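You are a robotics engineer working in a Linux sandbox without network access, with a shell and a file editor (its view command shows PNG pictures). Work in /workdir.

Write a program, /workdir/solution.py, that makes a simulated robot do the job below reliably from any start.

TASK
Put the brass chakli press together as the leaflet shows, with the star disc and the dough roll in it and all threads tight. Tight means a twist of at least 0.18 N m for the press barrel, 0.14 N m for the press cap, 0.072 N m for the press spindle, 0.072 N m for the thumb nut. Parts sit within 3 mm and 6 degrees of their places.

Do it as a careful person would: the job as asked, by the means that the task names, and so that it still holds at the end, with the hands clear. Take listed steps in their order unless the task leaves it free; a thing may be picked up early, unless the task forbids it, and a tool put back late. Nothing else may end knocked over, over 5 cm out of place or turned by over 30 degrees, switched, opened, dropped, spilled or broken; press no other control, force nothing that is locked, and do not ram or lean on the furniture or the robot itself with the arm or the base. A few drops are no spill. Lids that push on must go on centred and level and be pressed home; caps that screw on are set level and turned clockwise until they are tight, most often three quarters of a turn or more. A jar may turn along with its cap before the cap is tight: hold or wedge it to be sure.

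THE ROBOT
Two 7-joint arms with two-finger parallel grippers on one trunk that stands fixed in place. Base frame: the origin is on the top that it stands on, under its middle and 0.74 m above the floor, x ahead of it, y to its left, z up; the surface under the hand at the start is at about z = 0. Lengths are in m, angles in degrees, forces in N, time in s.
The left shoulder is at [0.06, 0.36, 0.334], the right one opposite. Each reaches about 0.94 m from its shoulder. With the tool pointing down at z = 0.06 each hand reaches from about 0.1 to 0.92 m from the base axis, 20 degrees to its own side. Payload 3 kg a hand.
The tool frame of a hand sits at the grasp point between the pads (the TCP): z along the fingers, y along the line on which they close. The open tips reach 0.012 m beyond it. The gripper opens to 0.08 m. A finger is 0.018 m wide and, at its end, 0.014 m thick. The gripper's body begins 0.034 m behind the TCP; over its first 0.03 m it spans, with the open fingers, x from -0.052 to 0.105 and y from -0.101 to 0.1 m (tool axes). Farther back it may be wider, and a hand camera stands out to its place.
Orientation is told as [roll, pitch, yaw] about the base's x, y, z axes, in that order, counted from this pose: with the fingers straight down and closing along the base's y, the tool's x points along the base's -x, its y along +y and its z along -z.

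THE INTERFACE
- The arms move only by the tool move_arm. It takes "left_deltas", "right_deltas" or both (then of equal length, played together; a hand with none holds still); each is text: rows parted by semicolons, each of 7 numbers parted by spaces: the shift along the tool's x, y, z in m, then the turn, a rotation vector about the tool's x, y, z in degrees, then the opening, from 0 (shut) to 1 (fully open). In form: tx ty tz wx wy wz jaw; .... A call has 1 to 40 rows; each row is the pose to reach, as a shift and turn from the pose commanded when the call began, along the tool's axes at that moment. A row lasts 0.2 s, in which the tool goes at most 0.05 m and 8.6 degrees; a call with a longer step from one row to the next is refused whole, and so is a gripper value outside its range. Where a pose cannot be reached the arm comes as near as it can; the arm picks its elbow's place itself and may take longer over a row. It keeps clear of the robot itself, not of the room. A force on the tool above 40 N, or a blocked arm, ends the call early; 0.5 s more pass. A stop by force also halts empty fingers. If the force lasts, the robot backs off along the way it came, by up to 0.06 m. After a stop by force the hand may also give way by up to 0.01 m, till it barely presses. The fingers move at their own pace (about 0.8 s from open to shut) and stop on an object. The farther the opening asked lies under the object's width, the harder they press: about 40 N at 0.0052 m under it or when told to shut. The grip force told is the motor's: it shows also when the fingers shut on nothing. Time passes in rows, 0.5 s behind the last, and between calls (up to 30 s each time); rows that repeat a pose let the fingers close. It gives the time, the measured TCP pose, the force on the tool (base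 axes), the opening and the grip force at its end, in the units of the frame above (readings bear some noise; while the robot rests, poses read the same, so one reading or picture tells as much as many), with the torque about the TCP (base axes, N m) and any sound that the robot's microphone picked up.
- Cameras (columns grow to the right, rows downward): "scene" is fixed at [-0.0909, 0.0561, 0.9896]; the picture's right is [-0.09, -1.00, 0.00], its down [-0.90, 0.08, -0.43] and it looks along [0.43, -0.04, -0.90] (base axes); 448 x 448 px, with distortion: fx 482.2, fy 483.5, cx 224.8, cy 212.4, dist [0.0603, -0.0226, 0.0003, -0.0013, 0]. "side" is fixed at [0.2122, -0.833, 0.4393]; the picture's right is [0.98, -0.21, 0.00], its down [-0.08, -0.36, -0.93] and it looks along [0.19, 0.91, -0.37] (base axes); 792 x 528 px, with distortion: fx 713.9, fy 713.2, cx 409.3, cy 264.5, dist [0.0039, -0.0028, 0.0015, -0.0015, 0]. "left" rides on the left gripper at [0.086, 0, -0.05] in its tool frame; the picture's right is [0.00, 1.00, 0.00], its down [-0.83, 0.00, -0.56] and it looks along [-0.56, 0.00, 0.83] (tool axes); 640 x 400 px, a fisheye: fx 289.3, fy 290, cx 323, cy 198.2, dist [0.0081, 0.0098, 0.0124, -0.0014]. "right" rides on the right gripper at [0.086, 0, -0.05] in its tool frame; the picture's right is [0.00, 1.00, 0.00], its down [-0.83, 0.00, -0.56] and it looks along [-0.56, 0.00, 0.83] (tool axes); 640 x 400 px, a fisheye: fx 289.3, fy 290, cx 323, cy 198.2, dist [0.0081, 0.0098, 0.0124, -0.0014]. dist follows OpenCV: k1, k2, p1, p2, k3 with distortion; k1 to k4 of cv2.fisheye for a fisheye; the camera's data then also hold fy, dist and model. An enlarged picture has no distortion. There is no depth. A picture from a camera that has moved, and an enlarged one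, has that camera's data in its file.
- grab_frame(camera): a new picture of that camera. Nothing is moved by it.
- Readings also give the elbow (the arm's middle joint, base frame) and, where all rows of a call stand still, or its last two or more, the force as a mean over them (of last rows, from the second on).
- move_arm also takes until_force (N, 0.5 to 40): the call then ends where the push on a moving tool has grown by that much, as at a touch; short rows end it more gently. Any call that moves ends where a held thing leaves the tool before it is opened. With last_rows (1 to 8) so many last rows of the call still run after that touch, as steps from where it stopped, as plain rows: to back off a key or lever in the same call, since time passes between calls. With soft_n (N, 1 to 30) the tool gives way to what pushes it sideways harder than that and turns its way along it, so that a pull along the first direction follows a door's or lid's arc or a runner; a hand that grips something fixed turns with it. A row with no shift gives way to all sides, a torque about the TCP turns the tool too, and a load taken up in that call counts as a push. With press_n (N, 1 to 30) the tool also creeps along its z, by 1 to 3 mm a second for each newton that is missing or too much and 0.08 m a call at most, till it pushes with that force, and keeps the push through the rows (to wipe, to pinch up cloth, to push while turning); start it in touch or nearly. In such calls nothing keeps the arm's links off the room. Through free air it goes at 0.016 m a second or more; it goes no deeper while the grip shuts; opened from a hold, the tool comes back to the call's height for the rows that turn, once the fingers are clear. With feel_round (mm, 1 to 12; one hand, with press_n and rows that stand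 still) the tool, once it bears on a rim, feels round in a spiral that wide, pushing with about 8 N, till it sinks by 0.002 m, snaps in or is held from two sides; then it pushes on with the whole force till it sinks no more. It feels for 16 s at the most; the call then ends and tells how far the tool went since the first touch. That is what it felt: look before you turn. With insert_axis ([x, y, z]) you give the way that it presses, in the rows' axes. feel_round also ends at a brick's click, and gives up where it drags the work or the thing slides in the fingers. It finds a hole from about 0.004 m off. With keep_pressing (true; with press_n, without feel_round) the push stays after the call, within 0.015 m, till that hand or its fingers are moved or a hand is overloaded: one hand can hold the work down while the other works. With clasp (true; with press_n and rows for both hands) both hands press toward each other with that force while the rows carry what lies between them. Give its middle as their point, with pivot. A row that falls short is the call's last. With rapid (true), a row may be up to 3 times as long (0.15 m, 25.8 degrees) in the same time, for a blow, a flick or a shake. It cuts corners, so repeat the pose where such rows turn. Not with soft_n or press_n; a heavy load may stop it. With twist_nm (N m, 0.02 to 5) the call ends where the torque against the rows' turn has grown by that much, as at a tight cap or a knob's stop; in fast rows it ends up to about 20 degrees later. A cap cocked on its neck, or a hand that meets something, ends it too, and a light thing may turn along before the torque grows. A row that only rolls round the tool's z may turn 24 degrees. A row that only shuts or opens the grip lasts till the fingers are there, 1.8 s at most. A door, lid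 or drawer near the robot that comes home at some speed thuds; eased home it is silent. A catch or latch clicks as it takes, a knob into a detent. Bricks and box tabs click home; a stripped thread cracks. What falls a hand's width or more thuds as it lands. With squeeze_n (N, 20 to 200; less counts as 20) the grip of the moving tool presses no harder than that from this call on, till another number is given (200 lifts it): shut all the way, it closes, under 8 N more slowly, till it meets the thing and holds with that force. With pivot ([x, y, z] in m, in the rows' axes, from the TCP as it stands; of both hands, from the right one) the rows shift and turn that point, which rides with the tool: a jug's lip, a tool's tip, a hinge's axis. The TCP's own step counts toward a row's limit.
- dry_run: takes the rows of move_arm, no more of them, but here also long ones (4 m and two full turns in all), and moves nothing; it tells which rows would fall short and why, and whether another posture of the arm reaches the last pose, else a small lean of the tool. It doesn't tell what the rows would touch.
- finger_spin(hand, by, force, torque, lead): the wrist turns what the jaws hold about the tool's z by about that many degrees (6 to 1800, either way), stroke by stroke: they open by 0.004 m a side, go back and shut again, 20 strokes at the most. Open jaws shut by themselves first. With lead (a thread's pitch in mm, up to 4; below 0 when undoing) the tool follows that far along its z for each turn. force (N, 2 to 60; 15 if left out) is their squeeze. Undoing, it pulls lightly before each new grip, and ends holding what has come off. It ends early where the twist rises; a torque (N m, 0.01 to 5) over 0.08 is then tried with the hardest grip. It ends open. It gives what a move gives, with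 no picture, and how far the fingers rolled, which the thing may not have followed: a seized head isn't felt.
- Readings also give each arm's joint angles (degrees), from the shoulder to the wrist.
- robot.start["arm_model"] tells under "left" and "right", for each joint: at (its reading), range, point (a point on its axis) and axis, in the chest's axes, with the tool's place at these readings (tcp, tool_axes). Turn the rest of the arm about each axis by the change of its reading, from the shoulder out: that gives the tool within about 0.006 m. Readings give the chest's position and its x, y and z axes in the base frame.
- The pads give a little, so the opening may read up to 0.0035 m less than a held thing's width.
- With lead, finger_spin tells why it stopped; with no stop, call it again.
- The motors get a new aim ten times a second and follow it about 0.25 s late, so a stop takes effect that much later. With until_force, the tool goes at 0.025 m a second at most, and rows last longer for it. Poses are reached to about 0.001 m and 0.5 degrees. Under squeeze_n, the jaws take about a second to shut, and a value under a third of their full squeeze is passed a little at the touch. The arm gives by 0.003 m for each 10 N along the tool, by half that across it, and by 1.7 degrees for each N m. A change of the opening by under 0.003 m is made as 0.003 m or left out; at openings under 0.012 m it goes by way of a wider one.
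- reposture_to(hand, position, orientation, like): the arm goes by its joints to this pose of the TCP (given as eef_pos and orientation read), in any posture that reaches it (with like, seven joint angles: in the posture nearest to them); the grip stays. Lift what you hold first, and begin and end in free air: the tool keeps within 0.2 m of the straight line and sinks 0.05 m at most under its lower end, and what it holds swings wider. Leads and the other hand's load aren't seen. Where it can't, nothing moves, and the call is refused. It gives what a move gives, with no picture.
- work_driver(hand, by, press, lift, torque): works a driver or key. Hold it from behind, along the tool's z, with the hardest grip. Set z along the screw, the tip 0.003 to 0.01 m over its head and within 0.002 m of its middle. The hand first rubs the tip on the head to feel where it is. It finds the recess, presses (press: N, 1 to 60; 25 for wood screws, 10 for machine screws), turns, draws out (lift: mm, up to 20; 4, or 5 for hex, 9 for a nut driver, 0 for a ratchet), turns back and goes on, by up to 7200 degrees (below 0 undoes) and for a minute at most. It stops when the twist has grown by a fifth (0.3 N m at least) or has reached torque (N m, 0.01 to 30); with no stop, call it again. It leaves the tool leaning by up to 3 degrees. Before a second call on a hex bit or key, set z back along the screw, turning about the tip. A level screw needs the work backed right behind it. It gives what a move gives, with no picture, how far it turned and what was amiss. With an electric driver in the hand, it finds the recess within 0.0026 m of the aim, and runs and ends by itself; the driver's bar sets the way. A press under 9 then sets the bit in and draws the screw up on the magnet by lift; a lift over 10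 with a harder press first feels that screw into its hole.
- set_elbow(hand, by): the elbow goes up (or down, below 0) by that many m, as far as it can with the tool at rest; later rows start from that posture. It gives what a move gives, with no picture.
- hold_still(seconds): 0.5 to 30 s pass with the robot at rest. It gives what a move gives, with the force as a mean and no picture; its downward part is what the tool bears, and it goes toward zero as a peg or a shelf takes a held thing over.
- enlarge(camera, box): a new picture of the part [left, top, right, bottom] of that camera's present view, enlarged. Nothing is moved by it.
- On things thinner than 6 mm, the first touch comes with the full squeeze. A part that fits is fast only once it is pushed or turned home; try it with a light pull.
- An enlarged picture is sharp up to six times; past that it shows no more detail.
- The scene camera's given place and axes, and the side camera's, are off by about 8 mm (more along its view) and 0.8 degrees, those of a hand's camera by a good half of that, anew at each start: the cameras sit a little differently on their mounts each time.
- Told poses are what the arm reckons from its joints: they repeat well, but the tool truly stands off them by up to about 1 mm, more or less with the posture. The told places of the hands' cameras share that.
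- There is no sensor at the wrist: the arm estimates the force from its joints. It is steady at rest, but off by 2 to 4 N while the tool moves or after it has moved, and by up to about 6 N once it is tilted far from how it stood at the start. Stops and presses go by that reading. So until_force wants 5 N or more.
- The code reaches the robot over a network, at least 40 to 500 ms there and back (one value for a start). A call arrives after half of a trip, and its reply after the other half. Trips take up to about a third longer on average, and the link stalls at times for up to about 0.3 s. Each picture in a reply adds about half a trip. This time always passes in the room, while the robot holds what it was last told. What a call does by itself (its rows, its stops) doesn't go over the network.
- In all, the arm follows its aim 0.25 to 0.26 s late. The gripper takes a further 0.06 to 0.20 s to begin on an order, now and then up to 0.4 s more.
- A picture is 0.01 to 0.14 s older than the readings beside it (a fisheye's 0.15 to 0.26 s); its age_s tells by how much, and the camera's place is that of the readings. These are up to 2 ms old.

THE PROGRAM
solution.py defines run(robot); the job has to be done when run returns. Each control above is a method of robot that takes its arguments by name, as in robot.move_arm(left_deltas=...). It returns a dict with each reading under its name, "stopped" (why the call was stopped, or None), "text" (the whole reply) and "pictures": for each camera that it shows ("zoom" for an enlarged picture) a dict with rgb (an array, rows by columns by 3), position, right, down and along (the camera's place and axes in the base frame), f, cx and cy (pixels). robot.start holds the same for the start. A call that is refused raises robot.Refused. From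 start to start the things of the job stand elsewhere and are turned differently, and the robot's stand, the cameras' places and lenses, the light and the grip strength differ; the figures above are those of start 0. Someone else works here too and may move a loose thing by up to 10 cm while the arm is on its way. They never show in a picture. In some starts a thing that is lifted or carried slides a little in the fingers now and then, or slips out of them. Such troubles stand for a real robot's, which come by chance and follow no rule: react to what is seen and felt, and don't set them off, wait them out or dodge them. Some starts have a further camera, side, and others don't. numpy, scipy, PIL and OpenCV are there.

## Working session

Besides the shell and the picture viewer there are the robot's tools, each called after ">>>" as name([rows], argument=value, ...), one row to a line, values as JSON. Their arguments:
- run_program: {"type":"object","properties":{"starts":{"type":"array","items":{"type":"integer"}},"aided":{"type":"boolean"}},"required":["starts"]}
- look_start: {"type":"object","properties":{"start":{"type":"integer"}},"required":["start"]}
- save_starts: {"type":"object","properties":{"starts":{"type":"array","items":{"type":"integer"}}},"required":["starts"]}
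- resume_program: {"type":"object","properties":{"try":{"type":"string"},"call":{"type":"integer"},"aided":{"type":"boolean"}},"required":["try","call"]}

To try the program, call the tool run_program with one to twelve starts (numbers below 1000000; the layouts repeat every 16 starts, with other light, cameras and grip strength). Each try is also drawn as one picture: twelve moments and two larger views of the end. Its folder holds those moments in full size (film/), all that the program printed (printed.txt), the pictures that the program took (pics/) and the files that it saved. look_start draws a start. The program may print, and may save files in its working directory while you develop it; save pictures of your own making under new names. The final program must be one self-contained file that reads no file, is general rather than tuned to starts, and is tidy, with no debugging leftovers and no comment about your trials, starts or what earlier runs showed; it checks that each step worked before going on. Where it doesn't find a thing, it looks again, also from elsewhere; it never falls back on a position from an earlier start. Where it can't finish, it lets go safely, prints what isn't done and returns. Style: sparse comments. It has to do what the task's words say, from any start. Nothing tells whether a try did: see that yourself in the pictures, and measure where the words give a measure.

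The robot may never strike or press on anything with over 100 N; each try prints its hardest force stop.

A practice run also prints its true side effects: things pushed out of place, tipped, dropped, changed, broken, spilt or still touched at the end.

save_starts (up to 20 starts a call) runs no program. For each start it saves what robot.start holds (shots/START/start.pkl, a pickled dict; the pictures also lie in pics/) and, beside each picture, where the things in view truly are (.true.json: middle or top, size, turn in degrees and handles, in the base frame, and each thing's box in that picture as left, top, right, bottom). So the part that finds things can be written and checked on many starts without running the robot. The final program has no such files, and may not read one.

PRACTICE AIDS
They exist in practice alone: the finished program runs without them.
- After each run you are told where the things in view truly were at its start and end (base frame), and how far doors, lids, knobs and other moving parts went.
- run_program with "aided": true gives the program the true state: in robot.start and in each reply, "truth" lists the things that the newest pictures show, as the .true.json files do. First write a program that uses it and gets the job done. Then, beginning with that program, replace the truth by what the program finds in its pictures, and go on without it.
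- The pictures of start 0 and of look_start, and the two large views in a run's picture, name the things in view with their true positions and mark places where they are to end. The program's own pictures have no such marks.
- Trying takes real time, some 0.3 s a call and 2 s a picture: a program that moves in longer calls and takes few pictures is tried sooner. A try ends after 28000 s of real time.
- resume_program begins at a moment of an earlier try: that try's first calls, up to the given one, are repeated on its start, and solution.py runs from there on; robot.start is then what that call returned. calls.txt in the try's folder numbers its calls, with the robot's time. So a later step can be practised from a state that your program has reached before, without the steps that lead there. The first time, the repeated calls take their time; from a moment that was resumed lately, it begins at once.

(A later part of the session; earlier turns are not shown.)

```bash
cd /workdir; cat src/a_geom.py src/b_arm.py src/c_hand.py
```

```text
"""Puts the brass chakli press together with two arms and their wrist cameras."""
import contextlib
from dataclasses import dataclass, field, replace
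from functools import partial

import cv2
import numpy as np
from scipy.sparse.csgraph import dijkstra
from scipy.spatial.transform import Rotation

MM = 0.001
EX, EY, EZ = np.eye(3)
HANDS = ("left", "right")
TOOL_DOWN = np.diag([-1.0, 1.0, -1.0])


class Trouble(Exception):
    """A step went wrong in a way that a new look and a new attempt may mend."""


class Refusal(Trouble):
    """The robot did not take a call."""


# ---------------------------------------------------------------- geometry

def unit(v):
    v = np.asarray(v, float)
    return v / np.maximum(np.linalg.norm(v, axis=-1, keepdims=True), 1e-12)


def norm(v):
    return np.linalg.norm(v, axis=-1)


def pose(position=(0, 0, 0), axes=np.eye(3)):
    t = np.eye(4)
    t[:3, :3], t[:3, 3] = axes, position
    return t


def turn(axis, degrees):
    return pose(axes=Rotation.from_rotvec(unit(axis) * np.radians(degrees)).as_matrix())


def shift(x=0.0, y=0.0, z=0.0):
    return pose((x, y, z))


def twist(six):
    return pose(six[:3], Rotation.from_rotvec(six[3:]).as_matrix())


def inverse(t):
    return pose(-t[:3, :3].T @ t[:3, 3], t[:3, :3].T)


def apply(t, points):
    return np.asarray(points) @ t[:3, :3].T + t[:3, 3]


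def angle(a, b):
    return np.degrees(np.arccos(np.clip(np.sum(unit(a) * unit(b), axis=-1), -1, 1)))


def rotvec(axes):
    return Rotation.from_matrix(axes).as_rotvec()


def frame(position, z, x_hint=EX):
    z = unit(z)
    y = np.cross(z, x_hint)
    y = unit(y if norm(y) > 1e-3 else np.cross(z, EY + 0.3 * EZ))
    return pose(position, np.column_stack([np.cross(y, z), y, z]))


def blend(a, b, share):
    axes = a[:3, :3] @ Rotation.from_rotvec(share * rotvec(a[:3, :3].T @ b[:3, :3])).as_matrix()
    return pose(a[:3, 3] + share * (b[:3, 3] - a[:3, 3]), axes)


def pointing_down(position, yaw):
    return pose(position) @ turn(EZ, yaw) @ pose(axes=TOOL_DOWN)


def heading(t):
    return np.degrees(np.arctan2(t[1, 0], t[0, 0]))


def lean(t):
    return angle(t[:3, 2], EZ)


def ring_of(count, radius, z=0.0):
    a = np.linspace(0, 2 * np.pi, count, endpoint=False)
    return np.column_stack([radius * np.cos(a), radius * np.sin(a), np.full(count, z)])


def wrap(degrees, period=360.0):
    return (degrees + period / 2) % period - period / 2


# ---------------------------------------------------------------- the arm

class Kinematics:
    """One arm, from the model that the robot tells. Works on stacks of postures (degrees)."""

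    def __init__(self, model, chest):
        self.zero = np.array(model["at"])
        self.low, self.high = np.array(model["range"]).T
        self.axes = unit(np.array(model["axis"]) @ chest[:3, :3].T)
        self.points = apply(chest, model["point"])
        tool_axes = Rotation.from_matrix(np.array(model["tool_axes"]).T).as_matrix()
        self.tool = chest @ pose(model["tcp"], tool_axes)
        self.cross = np.array([np.cross(np.eye(3), a) for a in self.axes])
        self.shoulder = self.points[1]
        self.column = np.array([(*self.shoulder[:2], z, 0.078) for z in np.arange(0.0, 0.36, 0.04)])
        self.easy = np.array([0.0, 0.0, 0.0, 125.0, 0.0, 55.0, -45.0])
        self.weights = np.array([0.5, 0.6, 1.0, 0.3, 1.0, 0.6, 0.15])
        self.link_of, self.centres, self.radii = self._link_balls()

    def _link_balls(self):
        shoulder, upper, elbow, wrist = self.points[1:5]
        forearm = self.axes[4] * np.sign(self.axes[4] @ (wrist - elbow))
        balls = [(0, shoulder + s * self.axes[1], 0.055) for s in (-0.075, 0.075)]
        balls += [(2, shoulder + s * (upper - shoulder), 0.065) for s in (0.4, 0.7, 1.0)]
        balls += [(3, elbow + s * self.axes[3], 0.06) for s in (-0.05, 0.05)]
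        balls += [(4, wrist - s * forearm, 0.06) for s in (0.38, 0.3, 0.22)]
        balls += [(4, wrist - s * forearm - d * np.sign(shoulder[1]) * self.axes[5], 0.05)
                  for s in (0.14, 0.07, 0.0) for d in (0.0, 0.07)]
        balls += [(5, apply(self.tool, (0, 0, -z)), 0.05) for z in (0.145, 0.19, 0.24)]
        balls += [(5, (wrist + apply(self.tool, (0, 0, -0.207))) / 2, 0.055)]
        return tuple(np.array(column) for column in zip(*balls))

    def links(self, q):
        moved, out = np.tile(np.eye(4), (len(q), 1, 1)), []
        for k, a in enumerate(np.radians(q - self.zero).T):
            r = (np.eye(3) + np.sin(a)[:, None, None] * self.cross[k]
                 + (1 - np.cos(a))[:, None, None] * (self.cross[k] @ self.cross[k]))
            step = np.zeros_like(moved)
            step[:, :3, :3], step[:, :3, 3], step[:, 3, 3] = r, self.points[k] - r @ self.points[k], 1
            moved = moved @ step
            out.append(moved)
        return np.stack(out, axis=1)

    def forward(self, q):
        return self.links(np.atleast_2d(q))[:, 6] @ self.tool

    def balls(self, q):
        links = self.links(np.atleast_2d(q))[:, self.link_of]
        return np.einsum("nkij,kj->nki", links[..., :3, :3], self.centres) + links[..., :3, 3]

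    def margin(self, q):
        return np.minimum(q - self.low, self.high - q)

    def strain(self, q):
        near_limit = np.maximum(0, 1 - self.margin(q) / 25)
        return np.sum(self.weights * ((q - self.easy) / 90) ** 2 + 4 * near_limit ** 2, axis=-1)

    def solve(self, goals, q, relax=0.0, rounds=12):
        """Damped least squares; with relax the spare freedom is used to ease the posture."""
        q = np.array(q, float)
        for k in range(rounds + 1):
            links = self.links(q)
            tool = links[:, 6] @ self.tool
            miss = np.hstack([goals[:, :3, 3] - tool[:, :3, 3],
                              0.3 * rotvec(goals[:, :3, :3] @ tool[:, :3, :3].transpose(0, 2, 1))])
            if k == rounds:
                return q, norm(miss) < 0.5 * MM
            axes = np.einsum("nkij,kj->nki", links[..., :3, :3], self.axes)
            points = np.einsum("nkij,kj->nki", links[..., :3, :3], self.points) + links[..., :3, 3]
            jac = np.concatenate([np.cross(axes, tool[:, None, :3, 3] - points), 0.3 * axes], axis=2)
            pull = np.zeros_like(q)
            if np.any(relax) and k < rounds - 5:
                slope = (2 * self.weights * (q - self.easy) / 90 ** 2
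                         + 8 / 25 * np.maximum(0, 1 - (self.high - q) / 25)
                         - 8 / 25 * np.maximum(0, 1 - (q - self.low) / 25))
                pull = -np.reshape(relax, (-1, 1)) * np.clip(8 * slope, -0.12, 0.12)
            miss = miss - np.einsum("nki,nk->ni", jac, pull)
            gram = jac.transpose(0, 2, 1) @ jac + 2e-4 * np.eye(6)
            step = pull + (jac @ np.linalg.solve(gram, miss[..., None]))[..., 0]
            step /= np.maximum(1, np.abs(step).max(axis=1, keepdims=True) / 0.45)
            q = np.clip(q + np.degrees(step), self.low + 1, self.high - 1)

    def postures(self, goals):
        """For each goal several postures (goal, choice, joint) and their strain, inf where it fails."""
        goals = np.asarray(goals)
        toward = goals[:, :3, 3] - 0.15 * goals[:, :3, 2] - self.shoulder
        bearing = np.degrees(np.arctan2(toward[:, 1], toward[:, 0])) * np.sign(self.axes[0, 2])
        kinds = [(0, 0, 0, 0), (-50, -30, 60, 50), (50, -30, -60, -50), (20, 20, -20, 90), (-20, 20, 20, -90),
                 (-25, 45, 45, -45), (25, 45, -45, 45)]
        relax = np.tile([1, 1, 1, 1, 1, 0, 0], len(goals))
        seeds = np.tile(self.easy, (len(goals), len(kinds), 1))
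        seeds[:, :, [0, 1, 2, 4]] = kinds
        seeds[:, :, 0] += bearing[:, None]
        seeds, goals = seeds.reshape(-1, 7), np.repeat(goals, len(kinds), axis=0)
        for rounds in (6, 34):
            local = self.forward(seeds)[:, :3, :3].transpose(0, 2, 1) @ goals[:, :3, :3]
            roll = np.degrees(np.arctan2(local[:, 1, 0] - local[:, 0, 1], local[:, 0, 0] + local[:, 1, 1]))
            seeds[:, 6] = self.easy[6] + wrap(seeds[:, 6] + roll * self.roll_sign - self.easy[6])
            seeds, reached = self.solve(goals, seeds, relax, rounds)
        strain = np.where(reached & (self.margin(seeds).min(axis=1) > 3), self.strain(seeds), np.inf)
        return seeds.reshape(-1, len(kinds), 7), strain.reshape(-1, len(kinds))

    @property
    def roll_sign(self):
        return np.sign(self.axes[6] @ self.tool[:3, 2])


LENS = pose((0.086, 0, -0.05), np.column_stack([EY, unit((-0.8275, 0, -0.5615)), unit((-0.5615, 0, 0.8275))]))
FULL_GAP = 0.08
PARKED = np.array([20.0, -45.0, 0.0, 105.0, 0.0, 120.0, -45.0])


@dataclass
class View:
    """An undistorted picture with the tool's pose; the hand knows how its camera sits."""
    rgb: np.ndarray
    f: float
    centre: np.ndarray
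    hand: "Hand"
    tool: np.ndarray
    gap: float
    shades: np.ndarray
    others: list = field(default_factory=list)
    maps: dict = field(default_factory=dict)

    @property
    def camera(self):
        return self.tool @ LENS @ self.hand.mount

    def project(self, points, camera=None):
        local = apply(inverse(self.camera if camera is None else camera), points)
        return self.centre + self.f * local[..., :2] / np.maximum(local[..., 2:], 1e-4)

    def inside(self, pixels, border=0):
        size = np.array(self.rgb.shape[1::-1])
        return np.all((pixels >= border) & (pixels <= size - 1 - border), axis=-1)

    def from_tool(self):
        back = inverse(self.tool)
        return replace(self, tool=np.eye(4), shades=self.shades[:0], others=[t.moved(back) for t in self.others])


class Hand:
    """One arm with its gripper and camera. All hands share the newest readings."""

    def __init__(self, robot, name, readings):
        self.robot, self.name, self.readings = robot, name, readings
        start = robot.start
        chest = pose(start["chest position"], np.array(start["chest axes"]).T)
        self.arm = Kinematics(start["arm_model"][name], chest)
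        self.lens = {key: start["pictures"][name][key] for key in ("f", "cx", "cy")}
        self.picture_size = np.array(start["pictures"][name]["rgb"].shape[1::-1])
        self.side = np.sign(self.arm.shoulder[1])
        self.mount = np.eye(4)
        self.colours = None
        self.opening = min(FULL_GAP, self.gap)
        self.load = None
        self.pick = None
        self.sunk = 0.0
        self.idle_twists = []
        self.other = None

    def read(self, key):
        return np.array(self.readings[f"{self.name}_{key}"], float)

    @property
    def tool(self):
        axes = Rotation.from_euler("xyz", self.read("orientation"), degrees=True).as_matrix()
        return pose(self.read("eef_pos"), axes @ TOOL_DOWN)

    @property
    def joints(self):
        return self.read("joint angles")

    @property
    def winding(self):
        """How far the wrist is rolled clockwise from the middle of its range."""
        return (self.joints[6] - self.arm.easy[6]) * self.arm.roll_sign

    def wound(self, winding):
        return np.append(self.joints[:6], self.arm.easy[6] + winding * self.arm.roll_sign)

    @property
    def yaw(self):
        return heading(self.tool @ pose(axes=TOOL_DOWN))

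    @property
    def held(self):
        return self.load.moved(self.tool)

    @property
    def gap(self):
        return float(self.read("finger_gap"))

    @property
    def roll_torque(self):
        return float(self.read("wrist_torque") @ self.tool[:3, 2])

    def call(self, control, **arguments):
        try:
            reply = getattr(self.robot, control)(**arguments)
        except self.robot.Refused as refusal:
            raise Refusal(f"{control} was refused: {refusal}") from refusal
        if "time" in reply:
            self.readings.update(reply)
        if self.load and (self.gap < 0.004 or "left the tool" in (reply.get("stopped") or "")):
            load, self.load = self.load, None
            self.rest(1.0)
            if self.gap > 0.004 and self.read("grip_force") > 0.4:
                self.load = load
            raise Trouble(f"the {load.shape.name} slipped {'in' if self.load else 'out of'} the hand")
        return reply

    def text(self, steps):
        rows = [(*t[:3, 3], *np.degrees(rotvec(t[:3, :3])), self.opening / FULL_GAP) for t in steps]
        return {f"{self.name}_deltas": "; ".join(" ".join(f"{v:.5f}" for v in row) for row in rows)}

    def rows(self, steps, **options):
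        """Runs steps given in the tool's own frame; tells why they were stopped, if they were."""
        return self.call("move_arm", **self.text(steps), **options)["stopped"]

    def step(self, change, pace=0.025, spin=7.0, **options):
        degrees = np.degrees(norm(rotvec(change[:3, :3])))
        count = int(np.clip(np.ceil(max(norm(change[:3, 3]) / pace, degrees / spin)), 1, 40))
        return self.rows([blend(np.eye(4), change, k / count) for k in range(1, count + 1)], **options)

    def move(self, goal, **options):
        return self.step(inverse(self.tool) @ goal, **options)

    def creep(self, goal, force=8.0):
        """Goes straight to the goal, mending its course on the way; tells whether a touch stopped it."""
        for short, pace in ((9 * MM, 5 * MM), (3 * MM, 2 * MM), (0.0, 1.5 * MM)):
            way = goal[:3, 3] - self.tool[:3, 3]
            if short == 0 or norm(way) > short + 2 * MM:
                if self.move(pose(-short * unit(way)) @ goal, pace=pace, spin=2.0, until_force=force):
                    return True
        return False

    def roll(self, degrees, spin=20.0):
        count = int(np.clip(np.ceil(abs(degrees) / spin), 1, 40))
        return self.rows([turn(EZ, degrees * k / count) for k in range(1, count + 1)])

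    def strain(self, steps, push):
        """Runs steps under a push along the tool, giving way sideways so that nothing is tipped."""
        self.sunk = push * 0.4 * MM
        stopped = self.rows(steps, press_n=push, soft_n=2)
        if stopped:
            raise Trouble(f"the {self.name} hand was stopped: {stopped}")

    def rest(self, seconds=0.5):
        self.call("hold_still", seconds=seconds)

    def jaws(self, opening):
        self.opening = float(np.clip(opening, 0, FULL_GAP))
        self.rows([np.eye(4)])

    def grasp(self, width):
        self.jaws(0.0)
        if self.gap > width:
            self.rest()
        if abs(self.gap - width + 0.001) > 0.004:
            raise Trouble(f"the {self.name} hand missed its grip")

    def hug(self, width):
        """Closes on something soft till it presses with a newton or two."""
        for under in (3.3, 6.4):
            self.jaws(width - under * MM)
            forces = []
            for _ in range(3):
                self.rest()
                forces.append(self.read("grip_force"))
            if np.mean(forces[1:]) > 0.7:
                return
        raise Trouble(f"the {self.name} hand missed its grip")

    def release(self, spare, back):
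        """Opens the jaws and draws them back, the farther after a push, which leaves the arm's aim too deep."""
        self.load = None
        self.jaws(self.gap + spare)
        back, self.sunk = back + self.sunk, 0.0
        self.step(shift(z=-back), pace=0.015)

    def repose(self, joints, splits=2):
        """Goes straight by the joints, in halves where the tool would swing wide or the whole is refused."""
        tools = self.arm.forward(np.linspace(self.joints, joints, 21))
        places, goal = tools[:, :3, 3], tools[-1]
        astray = norm(places - np.linspace(places[0], places[-1], 21)).max()
        if astray < 0.16 and places[:, 2].min() > places[[0, -1], 2].min() - 0.035:
            angles = Rotation.from_matrix(goal[:3, :3] @ TOOL_DOWN).as_euler("xyz", degrees=True)
            try:
                stopped = self.call("reposture_to", hand=self.name, position=goal[:3, 3].tolist(),
                                    orientation=angles.tolist(), like=np.asarray(joints).tolist())["stopped"]
            except Refusal:
                if not splits:
                    raise
                splits -= 1
            else:
                if stopped:
                    raise Trouble(f"the {self.name} arm was stopped: {stopped}")
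                return
        self.repose((self.joints + joints) / 2, splits)
        self.repose(joints, splits)

    def look(self, points, margin, others=()):
        """Takes an enlarged picture of some points and a margin round them."""
        local = apply(inverse(self.tool @ LENS @ self.mount), np.atleast_2d(points))
        pixels = self.lens["f"] * np.arctan2(norm(local[:, :2]), local[:, 2])[:, None] * unit(local[:, :2])
        extra = self.lens["f"] * np.arctan2(margin, norm(local))[:, None]
        low, high = (pixels - extra).min(axis=0), (pixels + extra).max(axis=0)
        middle = (low + high) / 2 + (self.lens["cx"], self.lens["cy"])
        half = np.clip((high - low).max() / 2, 45, self.picture_size[1] / 2)
        middle = np.clip(middle, half, self.picture_size - half)
        box = [int(v) for v in (*(middle - half), *(middle + half))]
        shot = self.call("enlarge", camera=self.name, box=box)["pictures"]["zoom"]
        shades = np.vstack([hand.bulk(hand.joints) for hand in (self, self.other)])
        others = [*others, self.held] if self.load else list(others)
        return View(shot["rgb"], shot["f"], np.array([shot["cx"], shot["cy"]]), self, self.tool, self.gap, shades, others)

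    def bulk(self, joints):
        return np.vstack([np.column_stack([self.arm.balls(joints)[0], self.arm.radii]), self.arm.column])
```

```bash
cd /workdir; cat src/g_motion.py; cat /tmp/mock.py; cat dev/ed.py; cat dev/mk.sh
```

```text
# ---------------------------------------------------------------- keeping clear

def hand_balls(gap):
    """The gripper as balls (x, y, z, radius) in the tool's frame; the pads come first."""
    half = gap / 2 / MM
    pads = [(x, side * (half + y), z, 3) for side in (-1, 1) for x in (-6, 0, 6) for y in (3, 11) for z in (9, 2, -5)]
    rest = [(x, side * (half + y), z, 7) for side in (-1, 1) for x in (-4, 4)
            for y, z in ((13, -13), (15, -21), (10, -29), (20, -29))]
    rest += [(x, y, -44, 10) for x in (-12, 12) for y in range(-91, 92, 14)]
    rest += [(x, y, z, 18) for y in range(-84, 85, 21) for z in (-55, -78, -100)
             for x in (np.interp(abs(y), (16, 84), (-34, -12)), np.interp(abs(y), (40, 84), (17, 11)))]
    rest += [(93, 0, -61, 25), (62, 0, -78, 12), (42, 0, -85, 12), (-40, 35, -135, 28), (-40, -35, -135, 28)]
    return np.array(pads + rest) * MM


PAD_BALLS = 36
POST = np.array([(0.02, 0, 0.04, 0.07), (0.035, 0, 0.09, 0.05)] + [(0, 0, z, 0.045) for z in np.arange(0.12, 0.9, 0.04)])


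def between(points, radii, balls):
    squares = np.sum(points ** 2, -1)[..., None] + np.sum(balls[:, :3] ** 2, -1) - 2 * points @ balls[:, :3].T
    return (np.sqrt(np.maximum(squares, 0)) - balls[:, 3]).min(axis=-1) - radii


class Room:
    """What is known to stand on the table, and the ways round it."""

    def __init__(self, hands):
        self.hands = hands
        self.leaflet = None
        self.boards, self.stands, self.things, self.press = [], [], [], []
        feet = [(*hand.arm.shoulder[:2], z, 0.104) for hand in hands for z in np.arange(0.0, 0.19, 0.03)]
        self.solid = np.vstack([POST, feet] + [hand.arm.column for hand in hands])
        self.barred = {hand: [] for hand in hands}
        self.setbacks, self.dice = 0, np.random.default_rng(0)

    def whim(self, size=None):
        """A chance cost, so that what has failed is not done again in just the same way."""
        return 0.5 * min(self.setbacks, 3) * self.dice.random(size)

    def workers(self):
        """The hands that can work at the press, each with a handicap: near its shoulder an arm folds up too far."""
        apart = {hand: norm((self.press[0].where[:3, 3] - hand.arm.shoulder)[:2]) for hand in self.hands}
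        return {hand: 3 * ramp(distance, 0.45, 0.33) for hand, distance in apart.items() if distance > 0.33}

    def clearance(self, points, radii, skip=(), floor=True, extra=None):
        """The least distance of each set of balls from the table, the robot's trunk and all things.

        An extra thing stands in for the known one of its shape.
        """
        radii = np.broadcast_to(radii, points.shape[:-1])
        room = np.minimum(points[..., 2] - radii if floor else np.inf, between(points, radii, self.solid))
        if self.leaflet is not None:
            unseen_corner = np.max([0.38 - points[..., 0], 0.55 - np.abs(points[..., 1]), points[..., 2] - 0.4], axis=0)
            behind_leaflet = self.leaflet.middle[0] + 0.09 - points[..., 0]
            room = np.minimum(room, np.minimum(unseen_corner, behind_leaflet) - radii)
        things = [t for t in self.things if extra is None or t.shape is not extra.shape]
        for thing in [self.leaflet, *self.boards, *self.stands, *things, extra, *self.press]:
            if thing is not None and thing.shape not in skip:
                near = norm(points - thing.middle) - radii < thing.shape.reach + 0.1
                room[near] = np.minimum(room[near], thing.distance(points[near]) - radii[near])
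        return room.min(axis=-1)

    def tool_clearance(self, tools, gap, load=None, **options):
        balls = hand_balls(gap)
        if load is not None:
            points = apply(load.where, load.shape.points[::9])
            balls = np.vstack([balls, np.column_stack([points, np.zeros(len(points))])])
        tools = np.asarray(tools)
        return np.concatenate([self.clearance(balls[:, :3] @ part[:, :3, :3].transpose(0, 2, 1) + part[:, None, :3, 3],
                                              balls[:, 3], **options) for part in np.array_split(tools, len(tools) // 200 + 1)])

    def arm_clearance(self, hand, postures, beside=None):
        """How far an arm stays from the room, itself and the other arm, as that stands or in a posture beside it."""
        arm, other = hand.arm, hand.other
        idle = other.joints if beside is None else beside
        links, tools = arm.balls(postures), arm.forward(postures)
        balls = hand_balls(FULL_GAP)[PAD_BALLS::3]
        palm = balls[:, :3] @ tools[:, :3, :3].transpose(0, 2, 1) + tools[:, None, :3, 3]
        outer = arm.link_of > 3
        room = self.clearance(links[:, outer], arm.radii[outer])
        room = np.minimum(room, between(links, arm.radii, POST).min(axis=1))
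        neighbour = np.vstack([np.c_[other.arm.balls(idle)[0], other.arm.radii],
                               np.c_[apply(other.arm.forward(idle)[0], balls[:, :3]), balls[:, 3]]])
        for points, radii in ((links, arm.radii), (palm, balls[:, 3])):
            room = np.minimum(room, between(points, radii, neighbour).min(axis=1) - 0.012)
        inner = slice(0, 10)
        own = norm(palm[:, :, None] - links[:, None, inner]) - balls[:, 3, None] - arm.radii[inner]
        return np.minimum(room, own.min(axis=(1, 2)))

    def allowed(self, hand, postures):
        """Which postures are not among those that the arm has failed to get to."""
        return np.all(np.abs(postures[:, None] - np.reshape(self.barred[hand], (-1, 7))).max(axis=2) > 4, axis=1)

    def postures(self, hand, paths, near=None, beside=PARKED):
        """For each path of tool poses the easiest clear postures along it, and a cost (inf where there are none)."""
        paths = np.asarray(paths)
        q, cost = hand.arm.postures(paths[:, 0])
        kinds = cost.shape[1]
        q, cost = q.reshape(-1, 7), cost.ravel()
        if near is not None:
            cost = cost + norm((q - near) * (1, 1, 1, 1, 1, 1, 0.4)) / 150
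        along = np.repeat(q[:, None], paths.shape[1], axis=1)
        for k in range(paths.shape[1]):
            live = np.flatnonzero(np.isfinite(cost))
            if len(live) == 0:
                break
            if k:
                along[live, k], reached = hand.arm.solve(paths[live // kinds, k], along[live, k - 1], rounds=8)
                fine = reached & (hand.arm.margin(along[live, k]).min(axis=1) > 2.5)
                cost[live] += np.where(fine, np.maximum(0, hand.arm.strain(along[live, k]) - cost[live]), np.inf)
            room = self.arm_clearance(hand, along[live, k], beside)
            cost[live] += np.where((room > 0.004) & self.allowed(hand, along[live, k]), 1 - ramp(room, 0.004, 0.03), np.inf)
        best = cost.reshape(-1, kinds).argmin(axis=1) + kinds * np.arange(len(paths))
        return along[best], cost[best]

    def passable(self, hand, a, b, margin):
        count = int(np.abs(b - a).max() / 2.5) + 2
        postures = np.linspace(a, b, count)
        tools = hand.arm.forward(postures)
        places = tools[:, :3, 3]
        needed = np.minimum(margin + 0.1 * norm(places - places[0]), margin + 0.1 * norm(places - places[-1]))
        return bool(places[:, 2].min() > min(places[0, 2], places[-1, 2], 0.35) - 0.02
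                    and np.all(self.tool_clearance(tools, hand.opening, hand.load) >= np.minimum(needed, 0.025))
                    and np.all(self.arm_clearance(hand, postures) >= min(margin, 0.002)))

    def stops(self, hand, ends, scatter):
        """Clear postures that may lie on a way between two others: above and behind them, or at random round them."""
        arm, tools = hand.arm, hand.arm.forward(ends)
        if scatter:
            aside = [pose(offset) @ tool for tool in tools for offset in self.dice.normal((0, 0, 0.08), 0.08, (10, 3))]
            others = np.repeat(ends, 10, axis=0) + self.dice.normal(0, 20, (20, 7))
        else:
            aside = [shift(z=rise) @ tool @ shift(z=-back) for tool in tools
                     for rise, back in ((0.05, 0), (0.12, 0), (0.22, 0), (0, 0.08))]
            sides = (tools[:, 1, 3].mean(), *tools[:, 1, 3])
            found, cost = self.postures(hand, [[pointing_down((x, y, z), 0)] for x in (0.3, 0.42) for y in sides for z in (0.3, 0.42)])
            others = [PARKED] + [np.append(q[0, :6], ends[:, 6].mean()) for q in found[np.isfinite(cost)]]
        found, reached = arm.solve(np.array(aside), np.repeat(ends, len(aside) // 2, axis=0), 0.5, 20)
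        found = np.vstack([found[reached], others])
        return found[(self.tool_clearance(arm.forward(found), hand.opening, hand.load) > 0.012) & self.allowed(hand, found)
                     & (self.arm_clearance(hand, found) > 0.003) & (arm.margin(found).min(axis=1) > 3)]

    def route(self, hand, goal):
        """Postures that lead to the goal without a touch. A leg is checked only once it lies on the shortest way."""
        stops, clear, blocked = np.array([hand.joints, goal]), set(), []
        margin = min(0.008, self.tool_clearance(hand.arm.forward(stops), hand.opening, hand.load).min() - 0.002,
                     self.arm_clearance(hand, stops).min() - 0.002)
        for round_ in range(4):
            if round_:
                stops = np.vstack([stops, self.stops(hand, stops[:2], round_ > 1)])
            lengths = np.abs(stops[:, None] - stops).max(axis=2) + 25
            while len(blocked) < 600:
                for a, b in blocked:
                    lengths[a, b] = lengths[b, a] = np.inf
                after, way = dijkstra(lengths, indices=1, return_predecessors=True)[1], [0]
                while after[way[-1]] >= 0:
                    way.append(after[way[-1]])
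                if len(way) == 1:
                    break
                for leg in zip(way, way[1:]):
                    if leg not in clear and not self.passable(hand, *stops[list(leg)], margin):
                        blocked.append(leg)
                        break
                    clear.add(leg)
                else:
                    return stops[way[1:]]
        self.barred[hand].append(goal)
        raise Trouble(f"no clear way for the {hand.name} arm")

    def drive(self, hand, goal):
        if np.abs(goal - hand.joints).max() > (3.0 if goal is PARKED else 0.3):
            for posture in self.route(hand, goal):
                try:
                    hand.repose(posture)
                except Refusal:
                    self.barred[hand].append(posture)
                    raise

    def travel(self, hand, goal):
        self.drive(hand.other, PARKED)
        self.drive(hand, goal)

    def look(self, hand, points, margin):
        holders = [t for t in self.stands if t.shape is HOLDER]
        return hand.look(points, margin, [*self.things, *self.press, *holders])

    def circle(self, hand, tools, swing):
        """Two clear postures at the lowest of some tool poses, with the wrist rolled between them, or None."""
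        paths = np.array([[tool @ turn(EZ, roll) for roll in (0, swing / 2, swing)] for tool in tools])
        near = self.tool_clearance(paths.reshape(-1, 4, 4), hand.opening, hand.load)
        paths = paths[near.reshape(-1, 3).min(axis=1) > 0.012]
        if len(paths):
            postures, cost = self.postures(hand, paths, hand.joints)
            if np.isfinite(cost.min()):
                return postures[np.argmin(cost + 20 * paths[:, 0, 2, 3] + self.whim(len(cost))), [0, 2]]
        return None

    def vantage(self, hand, eyes, target):
        """The easiest clear posture in which the camera looks at the target from one of the given places."""
        tools = np.array([frame(eye, np.subtract(target, eye)) @ turn(EZ, roll) @ turn(EX, -10) @ inverse(LENS)
                          for eye in eyes for roll in range(0, 360, 30)])
        tools = tools[self.tool_clearance(tools, hand.opening, hand.load) > 0.02]
        if len(tools):
            found, cost = self.postures(hand, tools[:, None], hand.joints)
            cost = cost + (angle(tools[:, :3, 2], -EZ) / 45) ** 2
            if np.isfinite(cost.min()):
                return found[cost.argmin(), 0]
        raise Trouble(f"the {hand.name} camera cannot get to look there")
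exec(open('/workdir/dev/offjob.py').read())
exec(open('/workdir/dev/full.py').read())
job=offjob('056_start12','cap'); h=job.busy
N=[0]
class Mock:
    class Refused(Exception): pass
    def reply(self,**k): return dict(job.hands[0].readings, text='', truth=[], **k)
    def hold_still(self,seconds): return self.reply()
    def enlarge(self,camera,box): return {'text':'','stopped':None,'pictures':{'zoom':dict(rgb=np.zeros((800,800,3),np.uint8),f=900.,cx=400.,cy=400.)}}
    def reposture_to(self,hand,position,orientation,like):
        H=job.hands[HANDS.index(hand)]; setq(H,np.array(like)); return self.reply()
    def move_arm(self,**a):
        for H in job.hands:
            if H.name+'_deltas' in a:
                v=[float(x) for x in a[H.name+'_deltas'].split(';')[-1].split()]
                T=H.tool@twist(np.r_[v[:3],np.radians(v[3:6])]); q,ok=H.arm.solve(T[None],H.joints[None],rounds=40); assert ok[0]
                setq(H,q[0]); H.readings[H.name+'_finger_gap']=max(v[6]*0.08,0.057)
                if abs(v[5]-3)<1e-3: N[0]+=1; H.readings[H.name+'_wrist_torque']=[0,0,0.2*N[0]]
        return dict(self.reply(),stopped=None)
R=job.hands[0].readings
for H in job.hands:
    H.robot=Mock()
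    R.update({H.name+'_'+k:v for k,v in dict(contact_force=[0,0,0],wrist_torque=[0,0,0],grip_force=30).items()})
R.update(time=0.0,stopped=None)
q,c=job.room.postures(h,[[pointing_down(job.axis(0.18),y)] for y in range(0,360,30)]); setq(h,q[c.argmin(),0])
open('log.txt','w')
K=[0]; _s=Builder.stands_still
def ss(self,v): _s(self,v); K[0]+=1; return K[0]>1
Builder.stands_still=ss
print(job.persist(job.lock))
print(open('log.txt').read()[-5000:])
B=Builder
class Fake:
    def __init__(s,r): pass
    get_to_know=lock=finish=lambda s:None
    complete=lambda s,step:None
    def persist(s,act): act(); return getattr(act,'args',[None])[0] is not STEPS[6]
Builder=Fake; run(None)
def sub(f, a, b, n=1):
    f='/workdir/'+f; s=open(f).read(); assert a in s, (f,a); open(f,'w').write(s.replace(a,b,n))
def cut(f, a, b, new):
    f='/workdir/'+f; s=open(f).read(); i=s.index(a); j=s.index(b,i) if b else len(s); open(f,'w').write(s[:i]+new+s[j:])
#!/bin/bash
cd /workdir; cat src/*.py dev/dbg.py "$@" > solution.py; python3 -m py_compile solution.py && date
```

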